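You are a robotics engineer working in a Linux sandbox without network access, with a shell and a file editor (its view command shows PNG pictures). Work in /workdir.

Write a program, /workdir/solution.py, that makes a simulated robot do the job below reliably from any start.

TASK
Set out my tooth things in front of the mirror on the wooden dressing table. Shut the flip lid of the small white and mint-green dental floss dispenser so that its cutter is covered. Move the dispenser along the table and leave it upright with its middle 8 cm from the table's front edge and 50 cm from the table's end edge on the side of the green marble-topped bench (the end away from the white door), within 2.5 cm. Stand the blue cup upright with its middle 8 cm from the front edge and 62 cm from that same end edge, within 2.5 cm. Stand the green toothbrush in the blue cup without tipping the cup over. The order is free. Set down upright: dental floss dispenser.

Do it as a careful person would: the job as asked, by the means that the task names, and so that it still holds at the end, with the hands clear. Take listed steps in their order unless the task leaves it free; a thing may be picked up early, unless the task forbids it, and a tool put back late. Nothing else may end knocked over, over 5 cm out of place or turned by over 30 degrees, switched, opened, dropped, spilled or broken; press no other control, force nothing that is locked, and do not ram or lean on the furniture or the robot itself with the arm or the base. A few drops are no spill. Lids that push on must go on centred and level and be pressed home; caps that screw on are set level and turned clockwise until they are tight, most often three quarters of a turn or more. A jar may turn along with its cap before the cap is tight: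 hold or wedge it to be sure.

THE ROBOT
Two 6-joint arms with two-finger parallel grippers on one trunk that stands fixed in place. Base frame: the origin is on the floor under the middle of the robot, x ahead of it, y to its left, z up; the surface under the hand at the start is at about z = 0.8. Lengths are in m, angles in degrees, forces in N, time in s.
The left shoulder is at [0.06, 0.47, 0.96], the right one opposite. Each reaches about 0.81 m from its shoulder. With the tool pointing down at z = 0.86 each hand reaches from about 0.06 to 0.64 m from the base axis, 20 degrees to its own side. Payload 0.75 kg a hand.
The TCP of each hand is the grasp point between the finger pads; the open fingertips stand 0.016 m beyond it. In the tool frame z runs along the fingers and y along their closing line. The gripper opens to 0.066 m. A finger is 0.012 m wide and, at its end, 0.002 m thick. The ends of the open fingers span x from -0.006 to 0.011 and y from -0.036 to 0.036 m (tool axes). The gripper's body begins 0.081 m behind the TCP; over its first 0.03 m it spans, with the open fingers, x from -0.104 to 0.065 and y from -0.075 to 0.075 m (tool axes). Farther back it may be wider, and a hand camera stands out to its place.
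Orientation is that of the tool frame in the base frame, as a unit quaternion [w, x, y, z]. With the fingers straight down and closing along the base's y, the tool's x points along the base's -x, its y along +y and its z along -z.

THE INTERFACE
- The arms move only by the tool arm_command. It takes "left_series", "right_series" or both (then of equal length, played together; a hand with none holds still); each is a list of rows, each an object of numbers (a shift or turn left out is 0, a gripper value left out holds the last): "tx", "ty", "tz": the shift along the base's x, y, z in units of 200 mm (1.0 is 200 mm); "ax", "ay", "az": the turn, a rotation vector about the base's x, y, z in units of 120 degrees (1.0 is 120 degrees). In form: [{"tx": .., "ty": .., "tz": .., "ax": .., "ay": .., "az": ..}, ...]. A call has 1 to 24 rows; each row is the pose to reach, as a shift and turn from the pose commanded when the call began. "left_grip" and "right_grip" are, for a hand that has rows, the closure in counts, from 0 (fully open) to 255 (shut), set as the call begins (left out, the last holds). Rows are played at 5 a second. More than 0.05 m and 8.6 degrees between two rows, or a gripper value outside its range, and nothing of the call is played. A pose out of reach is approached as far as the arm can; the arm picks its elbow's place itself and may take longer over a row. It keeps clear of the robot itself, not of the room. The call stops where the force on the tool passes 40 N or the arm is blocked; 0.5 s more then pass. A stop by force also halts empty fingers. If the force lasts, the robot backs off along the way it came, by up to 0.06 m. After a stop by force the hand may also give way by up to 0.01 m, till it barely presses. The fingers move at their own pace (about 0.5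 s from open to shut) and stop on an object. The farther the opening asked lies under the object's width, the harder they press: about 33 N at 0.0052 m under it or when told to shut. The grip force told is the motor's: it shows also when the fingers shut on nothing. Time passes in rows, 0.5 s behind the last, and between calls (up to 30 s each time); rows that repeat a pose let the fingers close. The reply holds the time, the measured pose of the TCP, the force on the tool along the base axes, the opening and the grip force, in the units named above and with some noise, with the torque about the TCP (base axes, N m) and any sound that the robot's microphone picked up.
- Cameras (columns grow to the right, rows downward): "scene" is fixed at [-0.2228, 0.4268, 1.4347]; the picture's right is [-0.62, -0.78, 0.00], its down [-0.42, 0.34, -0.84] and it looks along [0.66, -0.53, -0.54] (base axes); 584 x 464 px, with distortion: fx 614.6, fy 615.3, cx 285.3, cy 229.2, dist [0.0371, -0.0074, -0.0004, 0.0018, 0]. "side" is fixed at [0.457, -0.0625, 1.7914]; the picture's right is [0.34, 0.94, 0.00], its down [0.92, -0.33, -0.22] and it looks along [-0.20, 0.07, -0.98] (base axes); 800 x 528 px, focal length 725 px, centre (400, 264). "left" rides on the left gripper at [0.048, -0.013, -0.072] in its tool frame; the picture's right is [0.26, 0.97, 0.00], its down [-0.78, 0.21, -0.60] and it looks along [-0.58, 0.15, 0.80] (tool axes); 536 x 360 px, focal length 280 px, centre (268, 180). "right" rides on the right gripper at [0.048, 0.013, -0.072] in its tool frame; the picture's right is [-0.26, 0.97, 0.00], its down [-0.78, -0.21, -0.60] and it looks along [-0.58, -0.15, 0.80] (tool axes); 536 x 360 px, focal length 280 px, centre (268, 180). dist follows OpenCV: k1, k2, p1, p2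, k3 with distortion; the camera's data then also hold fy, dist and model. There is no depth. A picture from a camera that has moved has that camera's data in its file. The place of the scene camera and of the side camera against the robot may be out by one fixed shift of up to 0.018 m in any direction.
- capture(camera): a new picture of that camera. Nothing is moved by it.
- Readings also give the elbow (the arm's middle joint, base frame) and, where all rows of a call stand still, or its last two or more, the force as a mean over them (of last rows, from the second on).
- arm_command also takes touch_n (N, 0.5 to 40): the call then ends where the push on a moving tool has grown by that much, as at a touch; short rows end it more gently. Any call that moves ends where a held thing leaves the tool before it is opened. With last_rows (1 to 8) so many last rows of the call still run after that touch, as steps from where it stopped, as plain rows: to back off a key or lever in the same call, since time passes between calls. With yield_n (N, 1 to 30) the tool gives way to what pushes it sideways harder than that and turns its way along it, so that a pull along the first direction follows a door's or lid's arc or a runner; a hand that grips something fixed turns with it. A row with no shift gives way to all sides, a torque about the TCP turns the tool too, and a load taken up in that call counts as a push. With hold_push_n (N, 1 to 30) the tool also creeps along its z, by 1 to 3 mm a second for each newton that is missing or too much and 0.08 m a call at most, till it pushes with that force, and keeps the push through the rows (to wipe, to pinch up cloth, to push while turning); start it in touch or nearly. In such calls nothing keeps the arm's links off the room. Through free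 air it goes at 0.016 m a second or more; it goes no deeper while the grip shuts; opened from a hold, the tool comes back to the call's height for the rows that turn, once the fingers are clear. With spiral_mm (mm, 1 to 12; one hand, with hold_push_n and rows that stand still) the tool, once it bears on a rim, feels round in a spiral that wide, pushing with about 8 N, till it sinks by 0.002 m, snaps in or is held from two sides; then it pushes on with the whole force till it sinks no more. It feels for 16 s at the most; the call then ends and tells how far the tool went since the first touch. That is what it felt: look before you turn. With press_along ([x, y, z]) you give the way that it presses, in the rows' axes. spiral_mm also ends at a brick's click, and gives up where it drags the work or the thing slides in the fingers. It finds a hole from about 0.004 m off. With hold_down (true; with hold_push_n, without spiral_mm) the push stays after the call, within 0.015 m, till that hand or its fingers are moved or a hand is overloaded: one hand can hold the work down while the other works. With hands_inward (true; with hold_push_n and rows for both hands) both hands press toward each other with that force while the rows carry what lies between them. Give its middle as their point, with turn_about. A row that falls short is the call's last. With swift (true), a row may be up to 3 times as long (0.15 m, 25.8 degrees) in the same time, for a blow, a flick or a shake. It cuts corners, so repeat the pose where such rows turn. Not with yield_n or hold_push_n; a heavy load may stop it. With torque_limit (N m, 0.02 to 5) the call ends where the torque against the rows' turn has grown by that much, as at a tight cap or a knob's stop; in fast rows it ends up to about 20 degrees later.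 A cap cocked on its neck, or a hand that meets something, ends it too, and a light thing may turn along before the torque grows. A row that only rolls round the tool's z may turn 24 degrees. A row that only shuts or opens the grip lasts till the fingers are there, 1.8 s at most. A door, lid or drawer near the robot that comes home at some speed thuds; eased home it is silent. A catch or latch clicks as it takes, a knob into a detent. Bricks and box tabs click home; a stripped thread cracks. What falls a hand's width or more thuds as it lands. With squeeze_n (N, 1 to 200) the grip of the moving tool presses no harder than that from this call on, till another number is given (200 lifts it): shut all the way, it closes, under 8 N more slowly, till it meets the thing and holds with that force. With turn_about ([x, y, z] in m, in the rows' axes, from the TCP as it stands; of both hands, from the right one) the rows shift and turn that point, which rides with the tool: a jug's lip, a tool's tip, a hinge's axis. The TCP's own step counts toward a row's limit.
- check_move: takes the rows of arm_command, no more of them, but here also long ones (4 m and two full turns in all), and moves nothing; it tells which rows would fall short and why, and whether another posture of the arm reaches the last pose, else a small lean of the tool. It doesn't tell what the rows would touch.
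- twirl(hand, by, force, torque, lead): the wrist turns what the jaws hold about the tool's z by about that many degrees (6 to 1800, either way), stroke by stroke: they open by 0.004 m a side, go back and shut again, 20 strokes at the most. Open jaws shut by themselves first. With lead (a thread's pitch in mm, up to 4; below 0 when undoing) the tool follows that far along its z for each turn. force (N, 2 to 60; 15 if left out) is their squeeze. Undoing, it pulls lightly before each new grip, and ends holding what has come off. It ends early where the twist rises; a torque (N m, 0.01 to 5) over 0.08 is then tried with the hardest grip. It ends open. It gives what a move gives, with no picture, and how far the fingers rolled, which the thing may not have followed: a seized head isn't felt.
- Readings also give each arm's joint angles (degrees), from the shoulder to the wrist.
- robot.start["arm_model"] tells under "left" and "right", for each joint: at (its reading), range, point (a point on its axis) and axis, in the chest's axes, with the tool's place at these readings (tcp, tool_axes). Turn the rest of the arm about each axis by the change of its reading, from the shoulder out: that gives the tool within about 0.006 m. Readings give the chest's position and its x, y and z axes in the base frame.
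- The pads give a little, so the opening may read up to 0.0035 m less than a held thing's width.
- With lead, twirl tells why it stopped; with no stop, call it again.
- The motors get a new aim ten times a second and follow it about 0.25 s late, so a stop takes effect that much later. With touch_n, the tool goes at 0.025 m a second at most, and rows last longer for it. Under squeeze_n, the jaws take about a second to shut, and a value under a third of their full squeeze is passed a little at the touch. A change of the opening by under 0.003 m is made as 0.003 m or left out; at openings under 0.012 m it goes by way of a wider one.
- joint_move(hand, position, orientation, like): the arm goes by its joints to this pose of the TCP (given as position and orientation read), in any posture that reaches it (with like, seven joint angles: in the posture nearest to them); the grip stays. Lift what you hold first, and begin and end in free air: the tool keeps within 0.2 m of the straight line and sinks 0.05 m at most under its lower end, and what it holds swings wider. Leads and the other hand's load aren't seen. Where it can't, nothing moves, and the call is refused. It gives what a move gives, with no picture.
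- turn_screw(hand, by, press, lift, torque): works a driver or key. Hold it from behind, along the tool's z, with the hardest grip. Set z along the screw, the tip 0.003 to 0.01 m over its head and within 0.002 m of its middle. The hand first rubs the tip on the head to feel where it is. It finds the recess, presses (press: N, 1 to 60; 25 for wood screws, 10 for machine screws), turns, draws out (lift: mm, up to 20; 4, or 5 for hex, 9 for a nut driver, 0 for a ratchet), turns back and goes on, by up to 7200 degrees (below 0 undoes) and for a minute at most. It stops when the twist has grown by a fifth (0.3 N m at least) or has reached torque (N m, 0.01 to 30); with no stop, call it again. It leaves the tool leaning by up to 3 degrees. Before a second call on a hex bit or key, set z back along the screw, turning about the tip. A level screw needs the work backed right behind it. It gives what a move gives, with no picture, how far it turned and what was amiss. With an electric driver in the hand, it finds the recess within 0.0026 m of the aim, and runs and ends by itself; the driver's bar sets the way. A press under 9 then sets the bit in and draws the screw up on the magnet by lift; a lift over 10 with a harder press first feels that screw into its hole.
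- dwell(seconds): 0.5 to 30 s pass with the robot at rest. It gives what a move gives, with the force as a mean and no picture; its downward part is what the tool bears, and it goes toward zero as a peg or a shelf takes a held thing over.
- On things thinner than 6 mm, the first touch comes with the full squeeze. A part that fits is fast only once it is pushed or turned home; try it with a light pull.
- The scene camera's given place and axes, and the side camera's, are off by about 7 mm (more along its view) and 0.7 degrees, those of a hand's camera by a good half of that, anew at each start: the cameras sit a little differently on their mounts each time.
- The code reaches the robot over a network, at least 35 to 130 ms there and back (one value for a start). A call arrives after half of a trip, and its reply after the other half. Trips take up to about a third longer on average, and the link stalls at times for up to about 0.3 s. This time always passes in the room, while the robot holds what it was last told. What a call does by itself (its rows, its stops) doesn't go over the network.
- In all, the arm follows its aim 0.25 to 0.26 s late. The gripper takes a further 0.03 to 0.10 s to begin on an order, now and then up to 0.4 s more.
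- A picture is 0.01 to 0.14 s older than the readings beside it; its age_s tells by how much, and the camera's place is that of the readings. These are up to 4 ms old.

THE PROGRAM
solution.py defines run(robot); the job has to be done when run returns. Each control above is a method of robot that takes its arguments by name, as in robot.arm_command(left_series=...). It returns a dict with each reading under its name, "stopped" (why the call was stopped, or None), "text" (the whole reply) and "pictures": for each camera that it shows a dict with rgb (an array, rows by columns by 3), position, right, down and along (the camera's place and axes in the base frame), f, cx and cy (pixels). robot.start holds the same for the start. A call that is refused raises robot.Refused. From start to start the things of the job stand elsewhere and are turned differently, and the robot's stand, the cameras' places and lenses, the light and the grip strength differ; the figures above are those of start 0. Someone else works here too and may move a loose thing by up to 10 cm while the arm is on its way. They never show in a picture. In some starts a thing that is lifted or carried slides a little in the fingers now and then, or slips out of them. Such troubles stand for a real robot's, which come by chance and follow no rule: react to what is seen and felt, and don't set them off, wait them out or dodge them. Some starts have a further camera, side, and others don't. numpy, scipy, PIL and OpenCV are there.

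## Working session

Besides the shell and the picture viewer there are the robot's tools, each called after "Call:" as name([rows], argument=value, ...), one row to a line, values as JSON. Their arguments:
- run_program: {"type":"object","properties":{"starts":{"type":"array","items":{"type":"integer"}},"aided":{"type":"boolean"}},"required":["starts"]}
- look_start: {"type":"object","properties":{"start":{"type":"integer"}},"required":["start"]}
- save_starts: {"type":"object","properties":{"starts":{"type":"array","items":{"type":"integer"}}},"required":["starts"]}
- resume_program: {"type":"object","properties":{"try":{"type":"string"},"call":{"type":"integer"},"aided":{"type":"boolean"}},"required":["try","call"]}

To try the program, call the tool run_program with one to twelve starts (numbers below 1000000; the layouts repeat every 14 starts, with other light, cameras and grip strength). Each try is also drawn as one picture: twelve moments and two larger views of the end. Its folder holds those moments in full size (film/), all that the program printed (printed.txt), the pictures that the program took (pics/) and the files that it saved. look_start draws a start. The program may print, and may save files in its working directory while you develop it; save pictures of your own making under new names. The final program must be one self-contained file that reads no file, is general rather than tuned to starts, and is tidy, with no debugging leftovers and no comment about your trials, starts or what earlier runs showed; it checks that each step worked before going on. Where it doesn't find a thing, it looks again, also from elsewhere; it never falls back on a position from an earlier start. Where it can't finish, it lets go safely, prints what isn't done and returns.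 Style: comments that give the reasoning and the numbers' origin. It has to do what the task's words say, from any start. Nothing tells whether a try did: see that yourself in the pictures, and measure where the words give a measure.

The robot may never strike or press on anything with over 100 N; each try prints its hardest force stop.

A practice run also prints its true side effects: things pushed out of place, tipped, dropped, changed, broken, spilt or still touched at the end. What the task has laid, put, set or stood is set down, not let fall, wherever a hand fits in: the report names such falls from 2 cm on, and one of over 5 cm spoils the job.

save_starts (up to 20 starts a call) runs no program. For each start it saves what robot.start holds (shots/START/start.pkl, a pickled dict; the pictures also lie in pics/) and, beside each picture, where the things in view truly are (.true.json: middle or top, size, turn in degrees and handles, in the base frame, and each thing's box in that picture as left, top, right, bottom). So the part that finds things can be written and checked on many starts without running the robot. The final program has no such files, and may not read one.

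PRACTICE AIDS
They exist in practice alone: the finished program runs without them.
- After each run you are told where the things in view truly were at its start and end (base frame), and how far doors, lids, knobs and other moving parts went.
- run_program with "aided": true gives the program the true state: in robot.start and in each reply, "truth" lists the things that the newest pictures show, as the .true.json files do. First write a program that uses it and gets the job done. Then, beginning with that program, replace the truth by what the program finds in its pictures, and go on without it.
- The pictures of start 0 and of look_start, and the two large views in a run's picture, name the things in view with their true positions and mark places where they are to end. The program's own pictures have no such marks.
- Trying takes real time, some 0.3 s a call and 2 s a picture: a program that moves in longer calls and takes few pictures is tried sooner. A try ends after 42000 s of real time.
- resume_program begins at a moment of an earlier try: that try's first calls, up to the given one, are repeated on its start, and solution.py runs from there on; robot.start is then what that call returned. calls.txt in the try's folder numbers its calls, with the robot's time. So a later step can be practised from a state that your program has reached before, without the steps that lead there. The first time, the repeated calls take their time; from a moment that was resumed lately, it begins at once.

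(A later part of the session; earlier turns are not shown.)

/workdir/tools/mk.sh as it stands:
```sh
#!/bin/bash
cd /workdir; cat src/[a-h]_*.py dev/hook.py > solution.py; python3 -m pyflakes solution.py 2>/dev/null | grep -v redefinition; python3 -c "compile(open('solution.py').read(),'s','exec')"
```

```bash
cd /workdir; cat src/d_view.py src/e_world.py src/f_table.py
```

```text
# ---------------------------------------------------------------- pictures

def sample(image, pixels):
    pixels = np.atleast_2d(pixels).astype(np.float32)
    flat = pixels.reshape(-1, pixels.shape[-2], 2)
    values = cv2.remap(image, flat[..., 0], flat[..., 1], cv2.INTER_LINEAR, borderMode=cv2.BORDER_CONSTANT)
    return values.reshape(pixels.shape[:-1] + image.shape[2:])


def camera_pose(picture):
    pose = shift(*picture['position'])
    axes = np.array([picture['right'], picture['down'], picture['along']]).T
    pose[:3, :3] = Rotation.from_matrix(axes).as_matrix()
    return pose


class View:
    """A picture, with how well each pixel fits each colour of the job."""

    def __init__(self, picture):
        self.rgb, self.focal = picture['rgb'], picture['f']
        self.middle = np.array([picture['cx'], picture['cy']]) - 0.5
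        self.pose = camera_pose(picture)
        self.seen = np.ones(self.rgb.shape[:2], np.float32)
        self.smooth = cv2.GaussianBlur(self.rgb.astype(np.float32), (0, 0), 0.8)

    def read_colours(self):
        """Colour ratios are taken against those of the table's wood, which cancels the
        light and the camera's cast. "Pale" runs from wood (0) to white (1), "tint"
        from there towards green; the bounds come from the things' clusters."""
        r, g, b = cv2.split(np.log(self.smooth + 6))
        ratios = np.dstack([r - g, b - g, g])
        wood = self.project(box(np.arange(0.33, 0.5, 0.008), np.arange(-0.4, 0.55, 0.008), [TABLE]))
        visible = sample(self.seen, wood) > 0.99
        usual = np.median(sample(ratios, wood)[visible] if visible.sum() > 20 else ratios.reshape(-1, 3), axis=0)
        red, blue, self.light = cv2.split(ratios - usual)
        pale, tint = (0.79 * blue - 0.61 * red) / 0.46, -0.79 * red - 0.61 * blue
        self.colour = {
            'any': np.clip(np.maximum(pale, abs(tint) / 0.4), 0, 1),
            'white': ramp(pale, 0.3, 0.55) * ramp(abs(tint), 0.13, 0.06) * ramp(self.light, -0.6, -0.2),
            'blue': ramp(pale, 0.6, 0.9) * ramp(tint, 0.02, 0.07) * ramp(tint, 0.38, 0.28),
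            'mint': ramp(pale, 0.6, 0.9) * ramp(tint, 0.04, 0.14) * ramp(tint, 0.55, 0.45) * ramp(self.light, -0.3, 0.1),
            'green': ramp(tint, 0.2, 0.4) * ramp(pale, 1.5, 1.2)}
        self.colour['lid'] = np.maximum(self.colour['mint'], ramp(self.smooth[..., 1], 235, 250))    # may be burnt out
        self.colour['bright'] = self.colour['any'] * ramp(self.light, -0.8, -0.4)

    def project(self, points):
        local = (points - self.pose[:3, 3]) @ self.pose[:3, :3]
        return self.focal * local[..., :2] / np.maximum(local[..., 2:], 0.004) + self.middle

    def on_level(self, pixel, height):
        ray = self.pose[:3, :3] @ np.r_[(pixel - self.middle) / self.focal, 1]
        return self.pose[:3, 3] + ray * (height - self.pose[2, 3]) / min(ray[2], -1e-3)

    def hide(self, shapes, margin):
        """Mark what these convex shapes cover as unseen."""
        mask = np.zeros(self.seen.shape, np.uint8)
        for points in shapes:
            if ((points - self.pose[:3, 3]) @ self.pose[:3, 2]).max() > 0.004:
                fill(mask, self.project(points), 1)
        self.seen[cv2.dilate(mask, np.ones((2 * margin + 1,) * 2, np.uint8)) > 0] = 0

    def along(self, colour, points, slack):
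        """The shares of some points that are in view, and that have this colour within so many pixels."""
        pixels = self.project(points)
        seen = sample(self.seen, pixels)
        coloured = sample(cv2.dilate(self.colour[colour] * self.seen, np.ones((2 * slack + 1,) * 2, np.uint8)), pixels)
        return seen.mean(-1), (seen * coloured).mean(-1)

    def steps(self, inside, pixels, normals, reach):
        """How far along each normal the map "inside" falls off, and whether it does."""
        t = np.arange(-reach - 3, reach + 3.1, 0.5)
        lines = pixels[:, None] + normals[:, None] * t[:, None]
        fall = cv2.filter2D(sample(inside, lines), -1, np.r_[np.ones(6), 0, -np.ones(6)][None] / 6)
        free = cv2.blur(sample(self.seen, lines), (13, 1)) > 0.99
        row, best = np.arange(len(pixels)), (free * fall * (1 - 0.3 * abs(t) / reach))[:, 6:-6].argmax(1) + 6
        found = (fall[row, best] > 0.3) & (best > 6) & (best < len(t) - 7) & free[row, best - 1] & free[row, best + 1]
        # The colour maps saturate, so the exact place is taken from the picture's own gradient.
        weight = (np.gradient(sample(self.smooth, lines), axis=1) ** 2).sum(2)
        weight = weight * np.exp(-((t - t[best, None]) / 2) ** 2) + 1e-9
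        return (weight * t).sum(1) / weight.sum(1), found

    def outline(self, shapes):
        """Points on the outer outline of convex shapes, as blends of their
        corners (two indices and a share), with the outward normals."""
        hulls, found, first = [], [], 0
        for points in shapes:
            u = self.project(points)
            hull = cv2.convexHull(u.astype(np.float32), returnPoints=False)[:, 0]
            edges = u[np.roll(hull, -1)] - u[hull]
            lengths = norm(edges, axis=1) + 1e-9
            normals = edges[:, ::-1] * (1, -1) / lengths[:, None]
            ends, count = np.cumsum(lengths), int(np.clip(lengths.sum() / 3, 16, 110))
            along = (np.arange(count) + 0.5) * ends[-1] / count
            k = np.searchsorted(ends, along)
            share = (1 - (ends[k] - along) / lengths[k])[:, None]
            found.append([first + hull[k], first + np.roll(hull, -1)[k], share, normals[k], u[hull[k]] + share * edges[k]])
            hulls.append((normals, (normals * u[hull]).sum(1)))
            first += len(points)
        for i, entry in enumerate(found):
            outside = np.ones(len(entry[0]), bool)
            for normals, limits in hulls[:i] + hulls[i + 1:]:
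                outside &= ((entry[4] + 2 * entry[3]) @ normals.T - limits).max(1) > 0
            found[i] = [column[outside] for column in entry]
        return [np.concatenate(column) for column in zip(*found)]

    def match(self, shapes, colours, whole, reach):
        """Slide a drawing of the shapes over the picture. Returns the best
        score (1: right colours inside and wood all round) and its shift in pixels."""
        pixels = [self.project(points) for points in shapes]
        low = np.floor(np.vstack(pixels).min(0)).astype(int) - 6
        size = np.ceil(np.vstack(pixels).max(0)).astype(int) + 7 - low
        if size.max() > 700:
            return -1.0, np.zeros(2)
        labels = np.zeros(size[::-1], np.uint8)
        for i in np.argsort([-norm(points.mean(0) - self.pose[:3, 3]) for points in shapes]):
            fill(labels, pixels[i] - low, int(i) + 1)
        near, far = (cv2.dilate(labels, np.ones((n, n), np.uint8)) > 0 for n in (3, 11))

        def mean_under(mask, colour):
            move = np.float32([[1, 0, reach - low[0]], [0, 1, reach - low[1]]])
            window = cv2.warpAffine((2 * self.colour[colour] - 1) * self.seen, move, tuple((size + 2 * reach).tolist()))
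            return cv2.matchTemplate(window, np.float32(mask / max(mask.sum(), 1)), cv2.TM_CCORR)

        weights = np.sqrt([(labels == i + 1).sum() for i in range(len(shapes))])
        score = sum(w * mean_under(labels == i + 1, colours[i]) for i, w in enumerate(weights / weights.sum()))
        _, best, _, at = cv2.minMaxLoc((score - mean_under(far & ~near, whole)) / 2)
        return best, np.array(at) - reach


def fill(image, pixels, value):
    hull = cv2.convexHull(np.round(np.clip(pixels, -9e3, 9e3) * 8).astype(np.int32))
    cv2.fillConvexPoly(image, hull, value, shift=3)


def refine(misses, x, mean, covariance, active, scale, noise):
    """One robust least-squares step under a Gaussian prior; misses(x) is in pixels."""
    miss = misses(x)
    slopes = np.zeros((len(miss), len(x)))
    for i in active:
        slopes[:, i] = (misses(x + 1e-6 * (np.arange(len(x)) == i)) - miss) * 1e6
    prior, step = inv(covariance), np.zeros(len(x))
    for _ in range(6):
        weight = 1 / (1 + ((miss + slopes @ step) / scale) ** 2) / noise ** 2
        information = prior + slopes.T @ (slopes * weight[:, None])
        step = -np.linalg.solve(information, slopes.T @ (weight * miss) + prior @ (x - mean))
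    return x + step, inv(information), miss + slopes @ step


def fit_outline(view, whole, model, x, mean, covariance, active, reaches=(9, 6, 4, 3, 3)):
    """Fit the outline of model(x), a list of convex shapes, to the picture.
    Returns x, its covariance, and the shares of the outline in view and matched."""
    for reach in reaches:
        a, b, share, normals, pixels = view.outline(model(x))
        offsets, found = view.steps(view.colour[whole], pixels, normals, reach)
        targets = (pixels * normals).sum(1) + offsets

        def misses(x):
            u = view.project(np.vstack(model(x)))
            return (((u[a] * (1 - share) + u[b] * share) * normals).sum(1) - targets)[found]

        # Neighbouring points err together, so each counts as if it were 3 px off.
        x, spread, miss = refine(misses, x, mean, covariance, active, max(reach / 4, 0.7), 3.0)
    in_view = (sample(view.seen, pixels + 4 * normals) * sample(view.seen, pixels - 4 * normals) > 0.99).sum()
    return x, spread, in_view / len(pixels), (abs(miss) < 1.5).sum() / max(in_view, 1)


def true_mount(picture, mount, gap):
    """Where a hand camera really sits in the tool frame, told by the fingers' edges in its picture."""
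    view = View(picture)
    dark = np.clip(1.6 - 1.3 * view.smooth[..., 1] / np.percentile(view.smooth[..., 1], 65), 0, 1)
    share = np.linspace(0.1, 0.9, 16)[:, None, None]
    corners = both_fingers(FINGER_EDGES, gap)
    points = np.vstack([(c[:-1] * (1 - share) + c[1:] * share).reshape(-1, 3) for c in corners])
    along = np.vstack([np.tile(-side * np.diff(c, axis=0), (16, 1)) for side, c in zip((-1, 1), corners)])

    def project(x, points):
        view.pose = mount @ nudge(x)
        return view.project(points)

    x, covariance = np.zeros(6), np.diag([0.004] * 3 + [rad(0.4)] * 3) ** 2    # the stated mounting errors
    for reach in (30, 16, 8, 4, 3):
        pixels = project(x, points)
        normals = (project(x, points + 0.01 * along) - pixels)[:, ::-1] * (1, -1)
        normals /= norm(normals, axis=1)[:, None]
        offsets, found = view.steps(dark, pixels, normals, reach)
        x, _, miss = refine(lambda x: (((project(x, points) - pixels) * normals).sum(1) - offsets)[found],
                            x, np.zeros(6), covariance, range(6), max(reach / 5, 0.5), 1.0)
    return mount @ nudge(x), (abs(miss) < 1).sum() / len(points)


# ---------------------------------------------------------------- what is known

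class World:
    """A Kalman filter over the arms' joint offsets and the things' places.

    Seeing the same things from several postures tells the offsets. Each sighting
    is first fitted as a new thing, and merged with the known one only if the two
    agree, so that a thing that was moved is simply found at its new place.
    """

    SLOT = {'left': np.arange(0, 6), 'right': np.arange(6, 12), 'shake': np.arange(12, 18),
            'sighting': np.arange(18, 23), 'cup': np.arange(23, 28), 'dispenser': np.arange(28, 33),
            'brush': np.arange(33, 38)}
    OFFSETS = rad([1.2, 1.2, 1.2, 2.5, 2.5, 1.5])       # give the 2 to 6 degrees stated for the tool
    SHAKE = [0.001] * 3 + [rad(0.25)] * 3               # what the offsets leave unexplained in a picture
    # The colour of the whole thing; the part and colour that give it away; that patch's least size.
    LOOKS = {'cup': ('any', 0, 'blue', 0.02), 'dispenser': ('bright', 1, 'mint', 0.006), 'brush': ('any', 0, 'green', 0.008)}
    # The ways (yaw, bend, tip) in which each may stand or lie.
    RESTS = {'cup': rad(np.vstack([(0, 0, 0), box(range(0, 360, 20), [0], [86])])),
             'dispenser': rad(np.vstack([box(range(0, 360, 20), [110, 55, 0], [0]), box(range(0, 360, 20), [110, 0], [90, -80])])),
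             'brush': rad(box(range(0, 360, 5), [0], [0]))}

    def __init__(self, link, arms):
        self.link, self.arms = link, arms
        self.x, self.covariance = np.zeros(38), np.eye(38)
        self.known, self.mounts, self.visited = set(), {}, []
        self.in_cup = None          # the brush's pose in the cup's frame, once it stands there
        for arm in arms:
            self.reset(arm.name, 0, self.OFFSETS)
            picture = link.reading['pictures'][arm.name]
            told = inv(arm.read_pose()) @ camera_pose(picture)
            self.mounts[arm] = told, true_mount(picture, told, arm.gap)[0]

    def reset(self, slot, mean, spread):
        i = self.SLOT[slot]
        self.x[i] = mean
        self.covariance[i] = self.covariance[:, i] = 0
        self.covariance[i, i] = np.square(spread)

    def place(self, name):
        return self.x[self.SLOT[name]].copy()

    def pose(self, name):
        if name == 'brush' and self.in_cup is not None:
            return self.pose('cup') @ self.in_cup
        return resting(name, self.place(name))

    def shapes(self, name):
        return clouds(name, self.pose(name), self.place(name)[3])

    def expect(self, name, pose, bend=None):
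        """A hand has left the thing upright at about this pose."""
        bend, doubt = (self.place(name)[3], 0.03) if bend is None else (bend, 0.3)
        self.reset(name, np.r_[pose[:2, 3], np.arctan2(pose[1, 0], pose[0, 0]), bend, 0], [0.005, 0.005, 0.1, doubt, 1e-3])
        self.known.add(name)

    def camera(self, view, x, shake=True):
        tool = view.arm.forward(view.joints + x[self.SLOT[view.arm.name]])
        return tool @ nudge(x[self.SLOT['shake']] * shake) @ self.mounts[view.arm][1]

    def take(self, arm):
        view = View(self.link.call('capture', camera=arm.name)['pictures'][arm.name])
        told, mount = self.mounts[arm]
        view.arm, view.joints = arm, arm.inverse(view.pose @ inv(told))
        view.pose = mount
        view.hide(both_fingers(FINGER, arm.gap) + both_fingers(KNUCKLE, arm.gap), 2)
        self.reset('shake', 0, self.SHAKE)
        view.pose = self.camera(view, self.x)
        for other in self.arms:
            if other is not arm:
                view.hide([moved(other.pose, points) for points in hand_shapes(other.gap)], 3)
        view.read_colours()
        return view

    def look(self, arm, held=None):
        """Take a picture and take in what it shows. Its "shows" names the things that were made out."""
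        view = self.take(arm)
        view.shows = []
        if held is not None:
            view.hide(held, 6)
        for name in ('cup', 'dispenser', 'brush'):      # the tall ones first, as they hide the others
            if name == 'brush' and (self.in_cup is not None or held is not None):
                continue
            if self.sight(view, name):
                view.shows.append(name)
            elif name in self.known and self.missing(view, name):
                self.known.remove(name)
            view.pose = self.camera(view, self.x)
            if name in self.known and name != 'brush':
                view.hide(self.shapes(name), 3)
        self.visited += [self.shapes(name) for name in view.shows]
        return view

    def missing(self, view, name):
        """Whether the picture shows bare wood where much of the thing should be."""
        seen, coloured = view.along('any', skin(self.shapes(name), 0.006), 4)
        return seen > 0.3 and coloured < 0.65 * seen and norm(view.pose[:3, 3] - self.pose(name)[:3, 3]) < 0.45

    def guesses(self, view, name):
        """Places at which the thing would explain a patch of its colour, best first."""
        _, part, colour, least = self.LOOKS[name]
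        patches = np.uint8(view.colour[colour] * view.seen > 0.6)
        _, _, stats, middles = cv2.connectedComponentsWithStats(cv2.morphologyEx(patches, cv2.MORPH_OPEN, np.ones((2, 2))))
        found = []
        for i in 1 + np.argsort(-stats[1:, cv2.CC_STAT_AREA])[:4]:
            for rest in self.RESTS[name]:
                middle = clouds(name, resting(name, np.r_[0, 0, rest]), rest[1])[part].mean(0)
                spot = view.on_level(middles[i], middle[2])
                scale = view.focal / norm(spot - view.pose[:3, 3])
                too_far = name in self.known and norm(spot[:2] - self.place(name)[:2]) > 0.2
                if stats[i, cv2.CC_STAT_AREA] < (least * scale) ** 2 or too_far or not (0.2 < spot[0] < 0.62 and abs(spot[1]) < 0.42):
                    break
                place = np.r_[(spot - middle)[:2], rest]
                score, by = view.match(clouds(name, resting(name, place), rest[1]), [c for _, c in parts(name)],
                                       self.LOOKS[name][0], int(scale * (0.06 if name == 'brush' else 0.025)))
                place[:2] += (view.on_level(middles[i] + by, middle[2]) - spot)[:2]
                found.append((score, place))
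        found.sort(key=lambda entry: -entry[0])
        return [place for fallen in (False, True)
                for place in [place for score, place in found if score > 0.2 and (place[4] != 0) == fallen][:3]]

    def sight(self, view, name):
        """Look for a thing in a picture and take in what it shows. Returns whether it was made out."""
        new, slot, whole = self.SLOT['sighting'], self.SLOT[name], self.LOOKS[name][0]
        active = np.r_[self.SLOT[view.arm.name], self.SLOT['shake'], new]

        def model(x):
            back = view.pose @ inv(self.camera(view, x))
            return clouds(name, back @ resting(name, x[new]), x[new][3])

        def attempt(least_in_view, bonus):
            x, covariance, in_view, matched = fit_outline(view, whole, model, self.x, self.x, self.covariance, active)
            score = view.match(model(x), [colour for _, colour in parts(name)], whole, 0)[0]
            good = in_view > least_in_view and matched > 0.6 and score > 0.5 * in_view
            self.info.append(np.r_[in_view, matched, score, x[new]])
            return [(score / in_view + matched + bonus, x, covariance)] if good else []

        fits, self.info = [], []
        if name in self.known and view.along('any', np.vstack(self.shapes(name)), 0)[0] > 0.3:
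            order = np.arange(len(self.x))      # start from what is known, and stay within a nudge of it
            order[new] = slot
            self.x, self.covariance = self.x[order], self.covariance[np.ix_(order, order)]
            self.covariance[new, new] += np.square([0.003, 0.003, 0.05, 0.1, 1e-3])
            fits += attempt(0.45, 0.15)
        if not fits or fits[0][0] < 1.7:
            for place in self.guesses(view, name):
                self.reset('sighting', place, [0.1, 0.1, 1.0, 0.5, 0.2 if place[4] else 1e-3])
                fits += attempt(0.7, -0.1 * (place[4] != 0))
        if not fits:
            return False
        _, x, covariance = max(fits, key=lambda fit: fit[0])
        compare = np.zeros((5, len(x)))
        compare[range(5), new], compare[range(5), slot] = 1, -1
        change = compare @ x
        change[2] = wrapped(change[2])
        doubt = compare @ covariance @ compare.T + np.diag([0.0003, 0.0003, rad(0.3), rad(1), rad(0.3)]) ** 2
        self.chi = change @ inv(doubt) @ change
        if name in self.known and self.chi < 25:
            gain = covariance @ compare.T @ inv(doubt)
            x, covariance = x - gain @ change, covariance - gain @ compare @ covariance
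        else:
            order = np.arange(len(x))
            order[slot], order[new] = new, slot
            x, covariance = x[order], covariance[np.ix_(order, order)]
        self.x, self.covariance = x, (covariance + covariance.T) / 2
        self.known.add(name)
        for arm in self.arms:
            arm.offsets = x[self.SLOT[arm.name]]
        return True

    def find_standing(self, views):
        """Look for the brush's green neck above the cup, at one and the same place in all views."""
        around, x, y = grid(rad(np.arange(0, 360, 6)), [-0.022, -0.011, 0, 0.011], [-0.012, 0, 0.012])
        poses = leaning_in_cup(around, x, y, CUP_RIM - 0.007)
        neck = moved(self.pose('cup') @ poses, box(np.linspace(0.015, 0.06, 8), [0], [0]))
        share = np.min([view.along('green', neck, 2)[1] for view in views], axis=0)
        self.in_cup = poses[share.argmax()] if share.max() > 0.6 else None
        (self.known.discard if self.in_cup is None else self.known.add)('brush')
        self.info = share.max()
        return self.in_cup is not None


# ---------------------------------------------------------------- the table

def find_edge(views, axis, outward, across, along):
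    """The table's edge: of the lines square to this axis, the one with the top's
    wood on its inner side and a change all along it. The robot stands square to the table."""
    score = np.zeros(len(across))
    for view in views:
        sides = []
        for offset in (-0.004, 0.004):
            points = np.full((len(across), len(along), 3), TABLE)
            points[..., axis], points[..., 1 - axis] = across[:, None] + outward * offset, along
            pixels = view.project(points)
            sides.append([sample(image, pixels) for image in (view.seen, view.colour['any'], view.light)])
        (seen_in, other_in, light_in), (seen_out, other_out, light_out) = sides
        change = np.minimum(abs(light_in - light_out) + abs(other_in - other_out), 0.5) - 0.15
        wood = (other_in < 0.6) & (light_in > -0.45)
        score += (np.where(wood, change, -0.15) * (seen_in * seen_out > 0.99)).sum(1)
    return across[score.argmax()], score.max()


def find_clutter(views, front, end):
    """Points on whatever else stands on the table.

    Wherever a picture shows bare wood, the line of sight was free. What too few
    pictures have cleared in this way counts as taken, from the table upwards.
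    """
    xs, ys = np.arange(front + 0.02, front + 0.36, 0.01), np.arange(-0.5, end - 0.02, 0.01)
    zs = TABLE + np.arange(0.006, 0.1, 0.012)
    cells = box(xs, ys, zs).reshape(len(xs) * len(ys), len(zs), 3)
    votes, free = np.zeros((2,) + cells.shape[:2])
    for view in views:
        bare = cv2.erode(np.float32((view.colour['any'] < 0.55) & (view.light > -0.8)), np.ones((3, 3), np.uint8))
        pixels = view.project(cells)
        seen = sample(view.seen, pixels) > 0.99
        votes += seen
        free += seen * sample(bare, pixels)
    taken = np.logical_and.accumulate(free <= 0.25 * votes, axis=1).reshape(len(xs), len(ys), len(zs))
    return cells.reshape(taken.shape + (3,))[taken & ~binary_erosion(taken)]
```

```bash
cd /workdir; cat src/g_plan.py; cat dev/hook.py
```

```text
# ---------------------------------------------------------------- planning

def fingertips(at, heading, tilt, roll=0.0):
    """The tool with the middle of its fingertips at the pose "at"; angles in degrees."""
    return at @ leaning(rad(heading), rad(tilt), rad(roll)) @ inv(TIP)


def grasps(name):
    """The ways to hold a thing, as tool poses in its own frame, and a small cost for each."""
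    if name == 'dispenser':     # by its narrow sides, which leaves the lid free
        tilt, roll = grid([-45, -30, -15, 0, 15, 30, 45], [0, 180])
        return fingertips(np.eye(4), 90, tilt, roll) @ shift(z=0.005), abs(tilt) / 450
    if name == 'cup':           # wider than the jaws, so by its wall, 22 mm under the rim
        around, tilt, roll = grid(np.arange(0, 360, 20), [-25, 0, 25], [0, 180])
        wall = shift(CUP_RIM - 0.001, 0, CUP_HEIGHT) @ turn('y', np.arctan2(CUP_RIM - CUP_FOOT, CUP_HEIGHT))
        return fingertips(turn('z', rad(around)) @ wall @ shift(z=-0.022), 90, tilt, roll), abs(tilt) / 150
    # The brush: far enough up that the fingers stay out of the cup, with the tips at the table.
    tilt, roll = grid([0, 15, 30, 42], [0, 180])
    return fingertips(shift(0.02, 0, 0.005 * np.sin(rad(tilt)) - BRUSH_AXIS), 180, tilt, roll), abs(tilt - 25) / 300


OPENING = {'dispenser': 0.060, 'cup': 0.030, 'brush': 0.028}        # 1 cm of play on either side
STAND_OFF = shift(z=-0.06)      # from here the hand camera has the thing close and between the fingers

# The lid is far stiffer than the dispenser is heavy. So one hand holds the body
# from the front while the other's shut fingertips roll the lid over from behind.
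# Both lean so far that the motor blocks pass, and no farther, for the cameras' sake.
HOLD = fingertips(np.eye(4), 90, 48) @ shift(z=0.005)
# The fingertips' way round the hinge (back, up), which keeps them on the lid's top near its free edge.
SWEEP = np.array([(0.028, 0.0), (0.017, 0.0), (0.0135, 0.0055), (0.0065, 0.0135), (-0.003, 0.019), (-0.0135, 0.0205)])
PUSH = fingertips(HINGE @ shift(0, *SWEEP.T), -90, 58)

CELL, FIELD_LOW, FIELD_SIZE = 0.003, np.array([-0.135, -0.105, -0.25]), np.array([78, 71, 100])


def field_cells(points):
    return tuple(np.moveaxis(np.clip((points - FIELD_LOW) / CELL + 0.5, 0, FIELD_SIZE - 1).astype(int), -1, 0))


@lru_cache
def hand_field(gap):
    """The distance to the hand, on a grid that reaches 3 cm beyond it in the tool frame."""
    empty = np.ones(FIELD_SIZE, bool)
    empty[field_cells(skin(hand_shapes(gap), CELL / 2))] = False
    return distance_transform_edt(empty) * CELL


class Planner:
    """Rates poses and ways by their "ease": 1 with ample room and joint travel
    to spare, 0 at a touch or at a joint's bound."""

    AMPLE_ROOM, AMPLE_ANGLE = 0.02, rad(20)
    ENOUGH, GOOD = 0.3, 0.8     # enough is 6 mm, twice what the hand's place is in doubt by
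    NEAR, DEEP = 0.15, 0.32     # the hands stay off the robot's own foot, and short of the mirror

    def __init__(self, world, front, clutter):
        self.world, self.arms, self.front, self.clutter = world, world.arms, front, clutter

    def obstacles(self, *without):
        things = [skin(self.world.shapes(name), 0.007) for name in sorted(self.world.known) if name not in without]
        return np.vstack([self.clutter] + things)

    def hand_ease(self, arm, tools, gap, obstacles):
        palm = moved(tools, np.vstack(PALM))
        room = np.minimum.reduce([palm[..., 2] - TABLE, palm[..., 0] - self.NEAR, self.front + self.DEEP - palm[..., 0]])
        ease = np.minimum(arm.leeway(arm.inverse(tools)) / self.AMPLE_ANGLE, room.min(-1) / self.AMPLE_ROOM)
        ease -= moved(tools, np.vstack(both_fingers(FINGER, gap)))[..., 2].min(-1) < TABLE - 0.003
        flat, tools = np.minimum(ease, 1).ravel(), tools.reshape(-1, 4, 4)
        hopeful = np.flatnonzero(flat > 0)
        for some in np.array_split(hopeful, len(hopeful) // 100 + 1) * (len(hopeful) > 0):
            middles = tools[some, :3, 3] - 0.1 * tools[some, :3, 2]     # all of the hand is within 0.13 m of these
            close = ((obstacles > middles.min(0) - 0.15) & (obstacles < middles.max(0) + 0.15)).all(1)
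            distance = hand_field(gap)[field_cells(moved(inv(tools[some]), obstacles[close]))].min(1, initial=1)
            flat[some] = np.minimum(flat[some], distance / self.AMPLE_ROOM)
        return flat.reshape(ease.shape)

    def reach_ease(self, arm, tools, gap, obstacles):
        """As hand_ease, but also for the way in along the fingers."""
        return np.minimum(*(self.hand_ease(arm, at, gap, obstacles) for at in (tools, tools @ STAND_OFF)))

    def thing_ease(self, name, poses, obstacles):
        points = moved(poses, skin(clouds(name, np.eye(4), self.world.place(name)[3]), 0.012))
        distance = cKDTree(obstacles).query(points, distance_upper_bound=self.AMPLE_ROOM)[0]
        return np.minimum(distance.min(-1) / self.AMPLE_ROOM, 1)

    def grasp_ease(self, name, poses, obstacles):
        """Indexed by pose, arm and grasp."""
        tools = poses[:, None] @ grasps(name)[0]
        return np.stack([self.reach_ease(arm, tools, OPENING[name], obstacles) for arm in self.arms], 1)

    def lid_ease(self, poses, obstacles):
        """For shutting the lid; indexed by the dispenser's pose and the arm that holds it."""
        hold = [self.reach_ease(arm, poses @ HOLD, OPENING['dispenser'], obstacles) for arm in self.arms]
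        push = [self.reach_ease(arm, poses[:, None] @ PUSH[[0, -1]], 0.0, obstacles).min(1) for arm in self.arms]
        return np.minimum(hold, push[::-1]).T

    def spots(self, name, yaws):
        """Poses all over the free middle of the table, well in from its edge."""
        poses = upright(name, *grid(self.front + np.arange(0.06, 0.22, 0.03), np.arange(-0.24, 0.28, 0.04), rad(yaws)))
        return poses[moved(poses, np.vstack(clouds(name, np.eye(4), 0)))[..., 0].min(1) > self.front + 0.025]

    def way(self, name, arm, grasp, target, obstacles):
        """The easiest low way for a thing to a pose on the table: straight or bowed
        round what stands between, and over it only at need. Returns its ease and poses."""
        start = self.world.pose(name)
        by, about = between(start, target)
        height, bow = grid([0.014, 0.028, 0.1], [0, 0.03, -0.03, 0.06, -0.06, 0.1, -0.1])
        count = int(max(norm(by) / 0.02, norm(about) / rad(12), 5)) + 1
        level = np.concatenate([start[None], straight(start, target, count)])
        aside = bow[:, None] * np.sin(np.linspace(0, np.pi, count + 1)) / max(norm(by), 0.05)
        poses = shift(-by[1] * aside, by[0] * aside, height[:, None]) @ level
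        # At either end the thing may stand close by another, so only the way between counts in full.
        ease = np.minimum.reduce([self.hand_ease(arm, poses @ grasp, OPENING[name], obstacles),
                                  self.thing_ease(name, poses, obstacles),
                                  (poses[..., 0, 3] - min(self.front + 0.04, start[0, 3])) / self.AMPLE_ROOM + 1])[:, 1:-1].min(1)
        cost = np.where(height > 0.05, 0.8, 5 * height) + abs(bow)
        best = np.argmax(np.where(ease > self.ENOUGH, np.minimum(ease, self.GOOD) - cost, -9))
        return ease[best], cost[best], poses[best]

    def move(self, name, options, ignoring=(), through_air=False):
        """The next move that brings a thing towards one of the targets: to it, or to a spot
        from which another grasp or the other hand goes on. options(obstacles) lists the targets
        and what is wrong with each. Returns (arm, grasp, pose, way) or None. A last move
        through the air, into the cup, has no way along the table."""
        start, (tools, awkward) = self.world.pose(name), grasps(name)
        here = self.grasp_ease(name, start[None], self.obstacles(name, *ignoring))[0] + 0.1     # it can't be helped
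        if name == 'cup' and self.world.in_cup is not None:
            ignoring += ('brush',)
        obstacles = self.obstacles(name, *ignoring)
        targets, drawback = options(obstacles)
        if not len(targets) or here.max() <= self.ENOUGH:
            return None

        def at(poses, obstacles):
            ease = np.minimum(self.grasp_ease(name, poses, obstacles), self.thing_ease(name, poses, obstacles)[:, None, None])
            return np.where(ease > self.ENOUGH, np.minimum(ease, self.GOOD), -np.inf)

        there = at(targets, self.obstacles(name, 'cup', *ignoring) if through_air else obstacles)
        spots = self.spots(name, np.arange(0, 360, 180 if name == 'cup' else 30))
        halfway = at(spots, obstacles)
        onward = np.minimum(halfway, (there - drawback[:, None, None]).max(0)).max((1, 2))
        poses = np.concatenate([targets, spots])
        ease = np.minimum(np.where(here > self.ENOUGH, here, -np.inf), np.concatenate([there, halfway]))
        swing = Rotation.from_matrix(poses[:, :3, :3] @ start[:3, :3].T).magnitude()
        cost = np.r_[drawback, 0.7 + self.GOOD - onward] + 0.4 * norm(poses[:, :3, 3] - start[:3, 3], axis=1) + 0.04 * swing
        score = ease - awkward - cost[:, None, None]
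        best, best_score = None, -np.inf
        for _ in range(60):         # finding a way takes time, so only the most promising are tried
            i, a, g = np.unravel_index(score.argmax(), score.shape)
            if score[i, a, g] <= best_score + 0.08:
                break
            room, detour, way = 1, 0, None
            if not through_air or i >= len(targets):
                room, detour, way = self.way(name, self.arms[a], tools[g], poses[i], obstacles)
            total = score[i, a, g] - detour - max(ease[i, a, g] - room, 0)
            if room > self.ENOUGH and total > best_score:
                best, best_score = (self.arms[a], tools[g], poses[i], way), total
            score[i, a] -= 0.1
            score[i, a, g] = -np.inf
        return best


import pickle,time,os,sys,traceback
np.set_printoptions(precision=1,suppress=True,linewidth=220,floatmode='fixed',sign=' ')
NAMES={'cup':'rinse cup','dispenser':'dental floss box','brush':'toothbrush','lid':'dental floss box lid'}
LOG=[];TRUTH={};OUT=open('dev.txt','w');STATES={};JOB=[]
def say(*a): print(f'[{len(LOG)-1}]',*a,file=OUT,flush=True)
_call=Link.call
def _logged(self,control,**kw):
    if not LOG: LOG.append(('start',{},self.robot.start));TRUTH.update({t['name']:t for t in self.robot.start.get('truth',[]) or []})
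    if control=='capture' and JOB:
        W=JOB[0].world;STATES[len(LOG)]=dict(x=W.x.copy(),covariance=W.covariance.copy(),known=set(W.known),in_cup=W.in_cup,holding={a.name:h for a,h in JOB[0].holding.items()})
    o=_call(self,control,**kw);LOG.append((control,kw,o));TRUTH.update({t['name']:t for t in o.get('truth',[]) or []})
    if o.get('stopped'): say('STOPPED',o['stopped'])
    if o.get('heard'): say('HEARD',o['heard'])
    return o
Link.call=_logged
def tr(n):
    t=TRUTH.get(NAMES[n],{});return ' '.join(str(t[k]) for k in('centre','yaw','tilt','now') if k in t)
def note(job,arm,pose):
    say('  tip',(inv(pose@HINGE)@arm.pose@TIP)[:3,3]*1000,arm.read('ft_force'),'lid',tr('lid').split(' ')[-1],'| body',tr('dispenser'))
def _wrap(cls,name,before=None,after=None):
    f=getattr(cls,name)
    def g(self,*a,**k):
        t=time.process_time()
        if before: before(self,*a,**k)
        r=f(self,*a,**k)
        if after: after(self,r,time.process_time()-t,*a,**k)
        return r
    setattr(cls,name,g)
def _pl(P): return np.r_[P[:3,3]*1000,np.degrees(np.arctan2(P[1,0],P[0,0]))]
def _tool(P): return 'head %.0f tilt %.0f'%(np.degrees(np.arctan2(P[1,2],P[0,2])),np.degrees(np.arccos(np.clip(-P[2,2],-1,1))))
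_U=[1000,1000,57.3,57.3,57.3]
_wrap(World,'look',after=lambda s,r,t,arm,*a,**k: say(' look',arm.name,'%.0fs'%t,'lost:%s'%({'cup','brush','dispenser'}-s.known) if len(s.known)<3 else '',' | '.join(f"{n} {s.place(n)*_U} {tr(n)}" for n in r.shows)) if hasattr(JOB[0],'planner') else None)
_wrap(World,'find_standing',after=lambda s,r,t,*a: say('standing',r,s.info,tr('brush')))
_wrap(Job,'survey',after=lambda s,r,t: say('surveyed',{k:v*1000 for k,v in s.goals.items()},np.degrees(s.world.x[:12]),'%.0fs'%t,*[f"\n    {n} {s.world.place(n)*_U} {tr(n)}" for n in s.world.known]))
_wrap(Planner,'move',after=lambda s,r,t,name,o,*a,**k: say('plan',name,'%.0fs'%t,*a,*([r[0].name,_tool(s.world.pose(name)@r[1]),'to',_pl(r[2]),'lift',None if r[3] is None else round((r[3][-1,2,3]-r[2][2,3])*1000)] if r else ['NONE'])))
_wrap(Job,'grip',after=lambda s,r,t,arm,name,grasp,*a: say('grip',arm.name,name,'gap',arm.gap,'err',between(r,grasp)[0]*1000))
for _n in ('shut_lid','set_out','stand_brush','find','inspect'): _wrap(Job,_n,before=lambda s,*a,_n=_n: say('==',_n,*a))
def run(robot):
    try: JOB.append(Job(robot));JOB[0].run()
    except Exception: say('CRASH',traceback.format_exc()[-700:])
    finally: pickle.dump(LOG,open('log.pkl','wb'));pickle.dump(STATES,open('states.pkl','wb'))
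```

```bash
cd /workdir; cat src/h_job.py
```

```text
# ---------------------------------------------------------------- the job

class Job:
    # From the task: so far from the front edge, and from the end edge by the bench (the robot's left).
    GOALS = {'dispenser': (0.08, 0.50), 'cup': (0.08, 0.62)}
    CLOSE_ENOUGH = 0.013        # half of the 2.5 cm allowed; the rest is for the measuring
    SQUEEZE = {'dispenser': 25, 'cup': 20, 'brush': 25}
    # What the jaws read when they have the thing: its width, less the pads' give.
    WIDTH = {'dispenser': (0.035, 0.043), 'cup': (0.001, 0.009), 'brush': (0.004, 0.014)}
    LID_AJAR = rad(3)

    def __init__(self, robot):
        self.link = Link(robot)
        self.arms = Arm(self.link, 'left'), Arm(self.link, 'right')
        self.world = World(self.link, self.arms)
        self.back = np.inf          # how far ahead the hands may go
        self.holding = {}           # by arm: the thing, and the tool's pose as it was taken
        self.presses, self.clicked = 0, False

    # ------------------------------------------------------------ getting about

    def travel(self, arm, pose, load=np.zeros((0, 3))):
        """Go up, across and down to a pose, with the hand and its load above all that stands about."""
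        tops = [points[:, 2].max() for name in self.world.known for points in self.world.shapes(name)]
        height = max(tops + [TABLE + CUP_HEIGHT]) + 0.03
        start, first, last = arm.pose, arm.q, arm.inverse(pose)
        count = int(max(abs(last - first).max() / rad(8), norm(pose[:3, 3] - start[:3, 3]) / 0.04)) + 2
        across = arm.forward(np.linspace(first, last, count))
        across[:, :3, 3] = np.linspace(start[:3, 3], pose[:3, 3], count)
        extent = moved(across, np.vstack(hand_shapes(arm.gap) + [load]))
        across[:, 2, 3] += np.maximum(height - extent[..., 2].min(1), 0)
        across[:, 0, 3] -= np.maximum(extent[..., 0].max(1) - self.back, 0)
        ends = [straight(a, b, int(norm(between(a, b)[0]) / 0.04) + 1) for a, b in ((start, across[0]), (across[-1], pose))]
        arm.play(arm.inverse(np.concatenate([ends[0], across[1:], ends[1]])))

    def park(self, arm):
        pose = shift(0.25, 0.42 * arm.side, 1.1) @ leaning(0, 0)
        if norm(between(arm.pose, pose)[0]) > 0.04:
            self.travel(arm, pose)

    def other(self, arm):
        return self.arms[arm is self.arms[0]]

    # ------------------------------------------------------------ looking

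    def viewpoint(self, arm, target, heading, tilt, roll, distance):
        """The tool pose that has a point in the free middle of the hand camera's picture."""
        pose = leaning(rad(heading), rad(tilt), rad(roll))
        pose[..., :3, 3] = target - pose[..., :3, :3] @ (self.world.mounts[arm][1][:3, 3] + distance * CLEAR_SIGHT)
        return pose

    def survey(self):
        """Look over the table in varied postures, which also tells the joints' offsets."""
        world = self.world
        views = [world.look(arm) for arm in self.arms]
        self.park(self.arms[1])
        for arm in self.arms:
            side = arm.side
            for y, heading, tilt, roll, distance in ((0, 55, 5, 0, 0.3), (0.03, 20, 30, 40, 0.28), (-0.02, 100, 25, -80, 0.28),
                                                     (-0.08, 55, 35, 100, 0.3), (0.06, 70, 20, -150, 0.3), (0.18, 30, 0, 0, 0.3)):
                self.travel(arm, self.viewpoint(arm, (0.38, y * side - 0.03, TABLE), -heading * side, tilt, roll * side, distance))
                views.append(world.look(arm))
            if side > 0:        # the corner by the bench
                for x, y, heading, tilt, roll in ((0.38, 0.4, 0, 0, 0), (0.36, 0.6, 40, 0, 0), (0.38, 0.6, 0, 15, -60)):
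                    self.travel(arm, self.viewpoint(arm, (x, y, TABLE), heading, tilt, roll, 0.34))
                    views.append(world.look(arm))
                self.park(arm)
        for view in views:
            view.pose = world.camera(view, world.x, shake=False)
        front, _ = find_edge(views, 0, -1, np.arange(0.15, 0.5, 0.002), np.arange(-0.4, 0.5, 0.01))
        end, _ = find_edge(views, 1, 1, np.arange(0.35, 0.9, 0.002), front + np.arange(0.02, 0.4, 0.005))
        self.goals = {name: np.array([front + depth, end - along]) for name, (depth, along) in self.GOALS.items()}
        clutter = find_clutter(views, front, end)
        own = cKDTree(np.vstack([skin(shapes, 0.01) for shapes in world.visited])[:, :2])
        self.planner = Planner(world, front, clutter[own.query(clutter[:, :2])[0] > 0.025])
        self.back = front + Planner.DEEP

    def look_at(self, target, heading, distance=0.27):
        """Look down at a point, as nearly along the heading as either arm easily can."""
        wish = leaning(rad(heading), rad(35))[:3, 2]
        options, obstacles = [], self.planner.obstacles()
        for arm in self.arms:
            poses = self.viewpoint(arm, target, *grid(range(0, 360, 30), [5, 20, 35, 50], range(0, 360, 45)), distance)
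            ease = self.planner.hand_ease(arm, poses, OPEN, obstacles)
            score = (np.minimum(ease, 0.8) + poses[:, :3, :3] @ CLEAR_SIGHT @ wish
                     - 0.03 * abs(arm.inverse(poses) - arm.q).max(1) - 0.2 * norm(arm.pose[:3, 3] - target))
            options.append((score.max(), arm, poses[score.argmax()]))
        _, arm, pose = max(options, key=lambda option: option[0])
        self.park(self.other(arm))
        self.travel(arm, pose)
        arm.jaws(OPEN)
        return self.world.look(arm)

    def find(self, name):
        """Look for a thing from several sides: where it was last, then all along the table."""
        last = self.world.place(name)[:2]
        targets = [last] * bool(last.any()) + [(self.planner.front + x, y) for x in (0.12, 0.04) for y in (0, -0.18, 0.18)]
        for x, y in targets:
            for heading in (0, 80, -80):
                if name in self.look_at(np.array([x, y, TABLE + 0.02]), heading).shows:
                    return
        raise GiveUp(f'the {name} is nowhere to be seen')

    def confirm(self, arm, planned):
        """Look from close by. Things may have been moved since the plan was made."""
        self.world.look(arm)
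        for name, pose in planned.items():
            by, about = between(pose, self.world.pose(name))
            if name not in self.world.known or norm(by) > 0.012 or norm(about) > rad(12):
                raise Trouble(f'the {name} is not where it was')

    # ------------------------------------------------------------ holding

    def approach(self, arm, name, grasp, gap):
        """Stand off from a thing and make sure of it. Returns the poses of all things as planned with."""
        planned = {thing: self.world.pose(thing) for thing in self.world.known}
        self.travel(arm, planned[name] @ grasp @ STAND_OFF)
        arm.jaws(gap)
        self.confirm(arm, planned)
        return planned

    def grip(self, arm, name, grasp, planned, squeeze):
        """Close in on a thing and take it. Returns the tool's pose in the thing's frame."""
        arm.line(self.world.pose(name) @ grasp @ shift(z=-0.03), tries=1)
        self.confirm(arm, planned)
        arm.line(self.world.pose(name) @ grasp)
        arm.jaws(0, squeeze)
        self.holding[arm] = name, arm.pose
        self.feel(arm)
        return inv(self.world.pose(name)) @ arm.pose

    def has_hold(self, arm):
        least, most = self.WIDTH[self.holding[arm][0]]
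        return least < arm.gap < most

    def feel(self, arm):
        if not self.has_hold(arm):
            raise Trouble(f'the {self.holding[arm][0]} is not in the fingers')

    def let_go(self, arm):
        name, _ = self.holding.pop(arm)
        arm.jaws(max(OPENING[name], arm.gap))
        arm.line(arm.pose @ STAND_OFF, tries=1)

    def get_clear(self):
        """After trouble: put back what a hand still holds, and draw both hands away."""
        for arm in sorted(self.arms, key=lambda arm: arm in self.holding):
            if arm not in self.holding:
                arm.line(shift(z=0.02) @ arm.pose, tries=1)
                continue
            name, taken = self.holding[arm]
            self.world.known.discard(name)
            self.link.call('dwell', seconds=0.5)        # jaws that have lost the thing get time to shut
            if self.has_hold(arm) and norm(between(arm.pose, taken)[0]) > 0.008:
                load = moved(inv(taken), np.vstack(self.world.shapes(name)))
                self.travel(arm, shift(z=0.012) @ taken, load)
                arm.line(taken, tries=2)
            self.let_go(arm)

    def carry(self, name, arm, grasp, target, way):
        self.park(self.other(arm))
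        planned = self.approach(arm, name, grasp, OPENING[name])
        grasp = self.grip(arm, name, grasp, planned, self.SQUEEZE[name])
        if way is None:
            return self.stand_in_cup(arm, grasp, target)
        self.world.take(arm)
        arm.play(arm.inverse(way @ grasp))
        arm.line(shift(z=0.008) @ target @ grasp, within=0.002, tries=2)
        self.feel(arm)
        self.world.take(arm)
        arm.line(shift(z=-0.002) @ target @ grasp, tries=3)       # a little deep, so that the table takes it over
        self.world.expect(name, arm.pose @ inv(grasp))
        self.let_go(arm)
        if name not in self.world.look(arm).shows:
            self.world.known.discard(name)

    def bring(self, name, options, through_air=False):
        """Make one move towards the thing's targets, or else move what is in its way."""
        world, planner = self.world, self.planner
        move = planner.move(name, options, through_air=through_air)
        if move:
            return self.carry(name, *move)
        others = tuple(other for other in ('brush', 'dispenser', 'cup') if other != name)
        for ignoring in (others[:1], others[1:], others):
            wish = planner.move(name, options, ignoring, through_air)
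            for blocker in ignoring * bool(wish):
                keep_free = np.array([world.place(name)[:2], wish[2][:2, 3]])
                spots = planner.spots(blocker, np.arange(0, 360, 30))
                points = moved(spots, np.vstack(clouds(blocker, np.eye(4), 0)))[..., :2]
                room = cKDTree(keep_free).query(points)[0].min(1)
                now = cKDTree(keep_free).query(np.vstack(world.shapes(blocker))[:, :2])[0].min()
                better = room > min(now + 0.03, 0.14)
                move = planner.move(blocker, lambda _: (spots[better], 1 - ramp(room[better], 0.02, 0.14)))
                if move:
                    return self.carry(blocker, *move)
        raise Trouble(f'there is no safe way to move the {name}')

    # ------------------------------------------------------------ the steps

    def at_goal(self, name):
        return upright(name, *self.goals[name], rad(np.arange(0, 360, 15)))

    def make_room(self):
        """Move the brush if it lies on a goal or could not be taken once the others stand there."""
        planner = self.planner
        later = np.vstack([planner.clutter] + [skin(clouds(name, pose, 0), 0.007)
                                               for name in self.goals for pose in self.at_goal(name)[:12:3]])

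        def ease(poses):
            return np.minimum(planner.grasp_ease('brush', poses, later).max((1, 2)), planner.thing_ease('brush', poses, later))

        if self.world.in_cup is not None or ease(self.world.pose('brush')[None])[0] > 0.5:
            return False
        spots = planner.spots('brush', np.arange(0, 360, 30))
        spots = spots[ease(spots) > 0.95]
        self.bring('brush', lambda _: (spots, np.zeros(len(spots))))
        return True

    def set_out(self, name):
        if not self.make_room():
            self.bring(name, lambda _: (self.at_goal(name), np.zeros(len(self.at_goal(name)))))

    def shut_lid(self):
        world, planner = self.world, self.planner

        def stations(obstacles):
            """Where both hands can get at the dispenser; at its goal, that saves a move."""
            goal = self.at_goal('dispenser')
            poses = np.concatenate([goal, planner.spots('dispenser', [-40, -20, 0, 20, 40, 140, 160, 180, 200, 220])])
            ease = planner.lid_ease(poses, obstacles).max(1)
            drawback = np.maximum(Planner.GOOD - ease, 0) + 0.25 * (np.arange(len(poses)) >= len(goal))
            return poses[ease > 0.55], drawback[ease > 0.55]

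        ease = planner.lid_ease(world.pose('dispenser')[None], planner.obstacles('dispenser'))[0]
        if ease.max() < 0.35 or self.fallen('dispenser'):
            return self.bring('dispenser', stations)
        holder = self.arms[ease.argmax()]
        pusher = self.other(holder)
        self.park(pusher)
        self.approach(holder, 'dispenser', HOLD, OPENING['dispenser'])
        planned = self.approach(pusher, 'dispenser', PUSH[0], 0.05)
        pusher.jaws(0)
        held = inv(self.grip(holder, 'dispenser', HOLD, planned, 200))
        self.link.heard = ''
        for push in PUSH:
            pusher.line(holder.pose @ held @ push, tries=3)
            note(self, pusher, holder.pose @ held)
        self.presses += 1
        self.press(pusher, holder.pose @ held @ PUSH[-1], 22 if self.presses == 1 else 32)
        self.clicked = 'click' in self.link.heard
        note(self, pusher, holder.pose @ held)
        pusher.line(holder.pose @ held @ shift(z=0.01) @ PUSH[-1], tries=2, within=0.004)
        pusher.line(pusher.pose @ shift(z=-0.08), tries=1)
        self.feel(holder)
        holder.line(shift(z=-0.001) @ self.holding[holder][1], tries=2)
        world.expect('dispenser', holder.pose @ held, bend=0)
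        self.let_go(holder)
        if 'dispenser' not in world.look(holder).shows:
            world.known.discard('dispenser')

    def press(self, arm, over, force):
        """Press straight down until the catch clicks or the force is reached. The soft
        joints turn each 6 mm asked for into some 4 N, and let the tool stray unless led back."""
        wound, goal = np.zeros(6), over.copy()
        for _ in range(14):
            goal[2, 3] = arm.pose[2, 3] - 0.006
            q = arm.inverse(goal)
            arm.play([q])
            wound += q - arm.q
            note(self, arm, over @ inv(PUSH[-1]))
            if 'click' in self.link.heard or arm.read('ft_force')[2] > force or arm.pose[2, 3] < over[2, 3] - 0.01:
                break
        arm.slack = arm.slack + wound
        arm.relax()

    def stand_brush(self):
        # It goes in leaning as it will rest, but 8 mm short of the rim, so that it hardly falls against it.
        targets = self.world.pose('cup') @ shift(z=0.002) @ leaning_in_cup(rad(np.arange(0, 360, 15)), -0.012, 0.0, 0.019)
        self.bring('brush', lambda _: (targets, np.zeros(len(targets))), through_air=True)

    def stand_in_cup(self, arm, grasp, target):
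        world = self.world
        load = [moved(inv(grasp), points) for points in clouds('brush', np.eye(4), world.place('brush')[3])]
        world.known.remove('brush')
        world.take(arm)
        above = shift(z=CUP_HEIGHT + 0.012)
        self.travel(arm, above @ target @ grasp, np.vstack(load))
        arm.line(above @ target @ grasp, within=0.002, tries=2)
        self.feel(arm)
        world.take(arm)
        arm.line(shift(z=0.02) @ target @ grasp, within=0.002, tries=2)
        arm.line(target @ grasp, tries=2)
        world.take(arm)
        world.in_cup = inv(world.pose('cup')) @ target
        self.let_go(arm)
        world.known.add('brush')
        arm.line(arm.pose @ shift(z=-0.05), tries=1)

    # ------------------------------------------------------------ deciding

    def fallen(self, name):
        return abs(self.world.place(name)[4]) > rad(10)

    def undone(self):
        """What is still to do, in the order in which it is done: the tall things last."""
        world, steps = self.world, []
        if abs(world.place('dispenser')[3]) > rad(20) or (world.place('dispenser')[3] > self.LID_AJAR and not self.clicked):
            steps.append(('the lid is not shut', self.shut_lid))
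        for name, goal in self.goals.items():
            if self.fallen(name) or norm(world.place(name)[:2] - goal) > self.CLOSE_ENOUGH:
                steps.append((f'the {name} does not stand in its place', lambda name=name: self.set_out(name)))
        if world.in_cup is None:
            steps.append(('the brush does not stand in the cup', self.stand_brush))
        return steps

    def inspect(self):
        """Look at the finished work from two sides, with the hands off it."""
        world, views, shown = self.world, [], set()
        middle = np.r_[0.7 * self.goals['cup'] + 0.3 * self.goals['dispenser'], TABLE + 0.07]
        for heading in (-50, 40, -100, 90):
            view = self.look_at(middle, heading, 0.32)
            shown.update(view.shows)
            views.append(view)
            if 'cup' in world.known and shown >= set(self.goals) and any(world.find_standing([view, last]) for last in views[:-1]):
                return
        world.known &= shown

    def run(self):
        self.survey()
        for _ in range(30):
            try:
                for name in ('cup', 'dispenser', 'brush'):
                    if name not in self.world.known:
                        self.find(name)
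                if self.undone():
                    self.undone()[0][1]()
                    continue
                self.inspect()
                if len(self.world.known) == 3 and not self.undone():
                    break
            except Trouble as trouble:
                say('TROUBLE', trouble)
                self.get_clear()
        for arm in self.arms:
            self.park(arm)
        say('END', [text for text, _ in self.undone()])
```

```bash
cd /workdir; bash tools/mk.sh; wc solution.py
```

```text
 1282  7761 66626 solution.py
```

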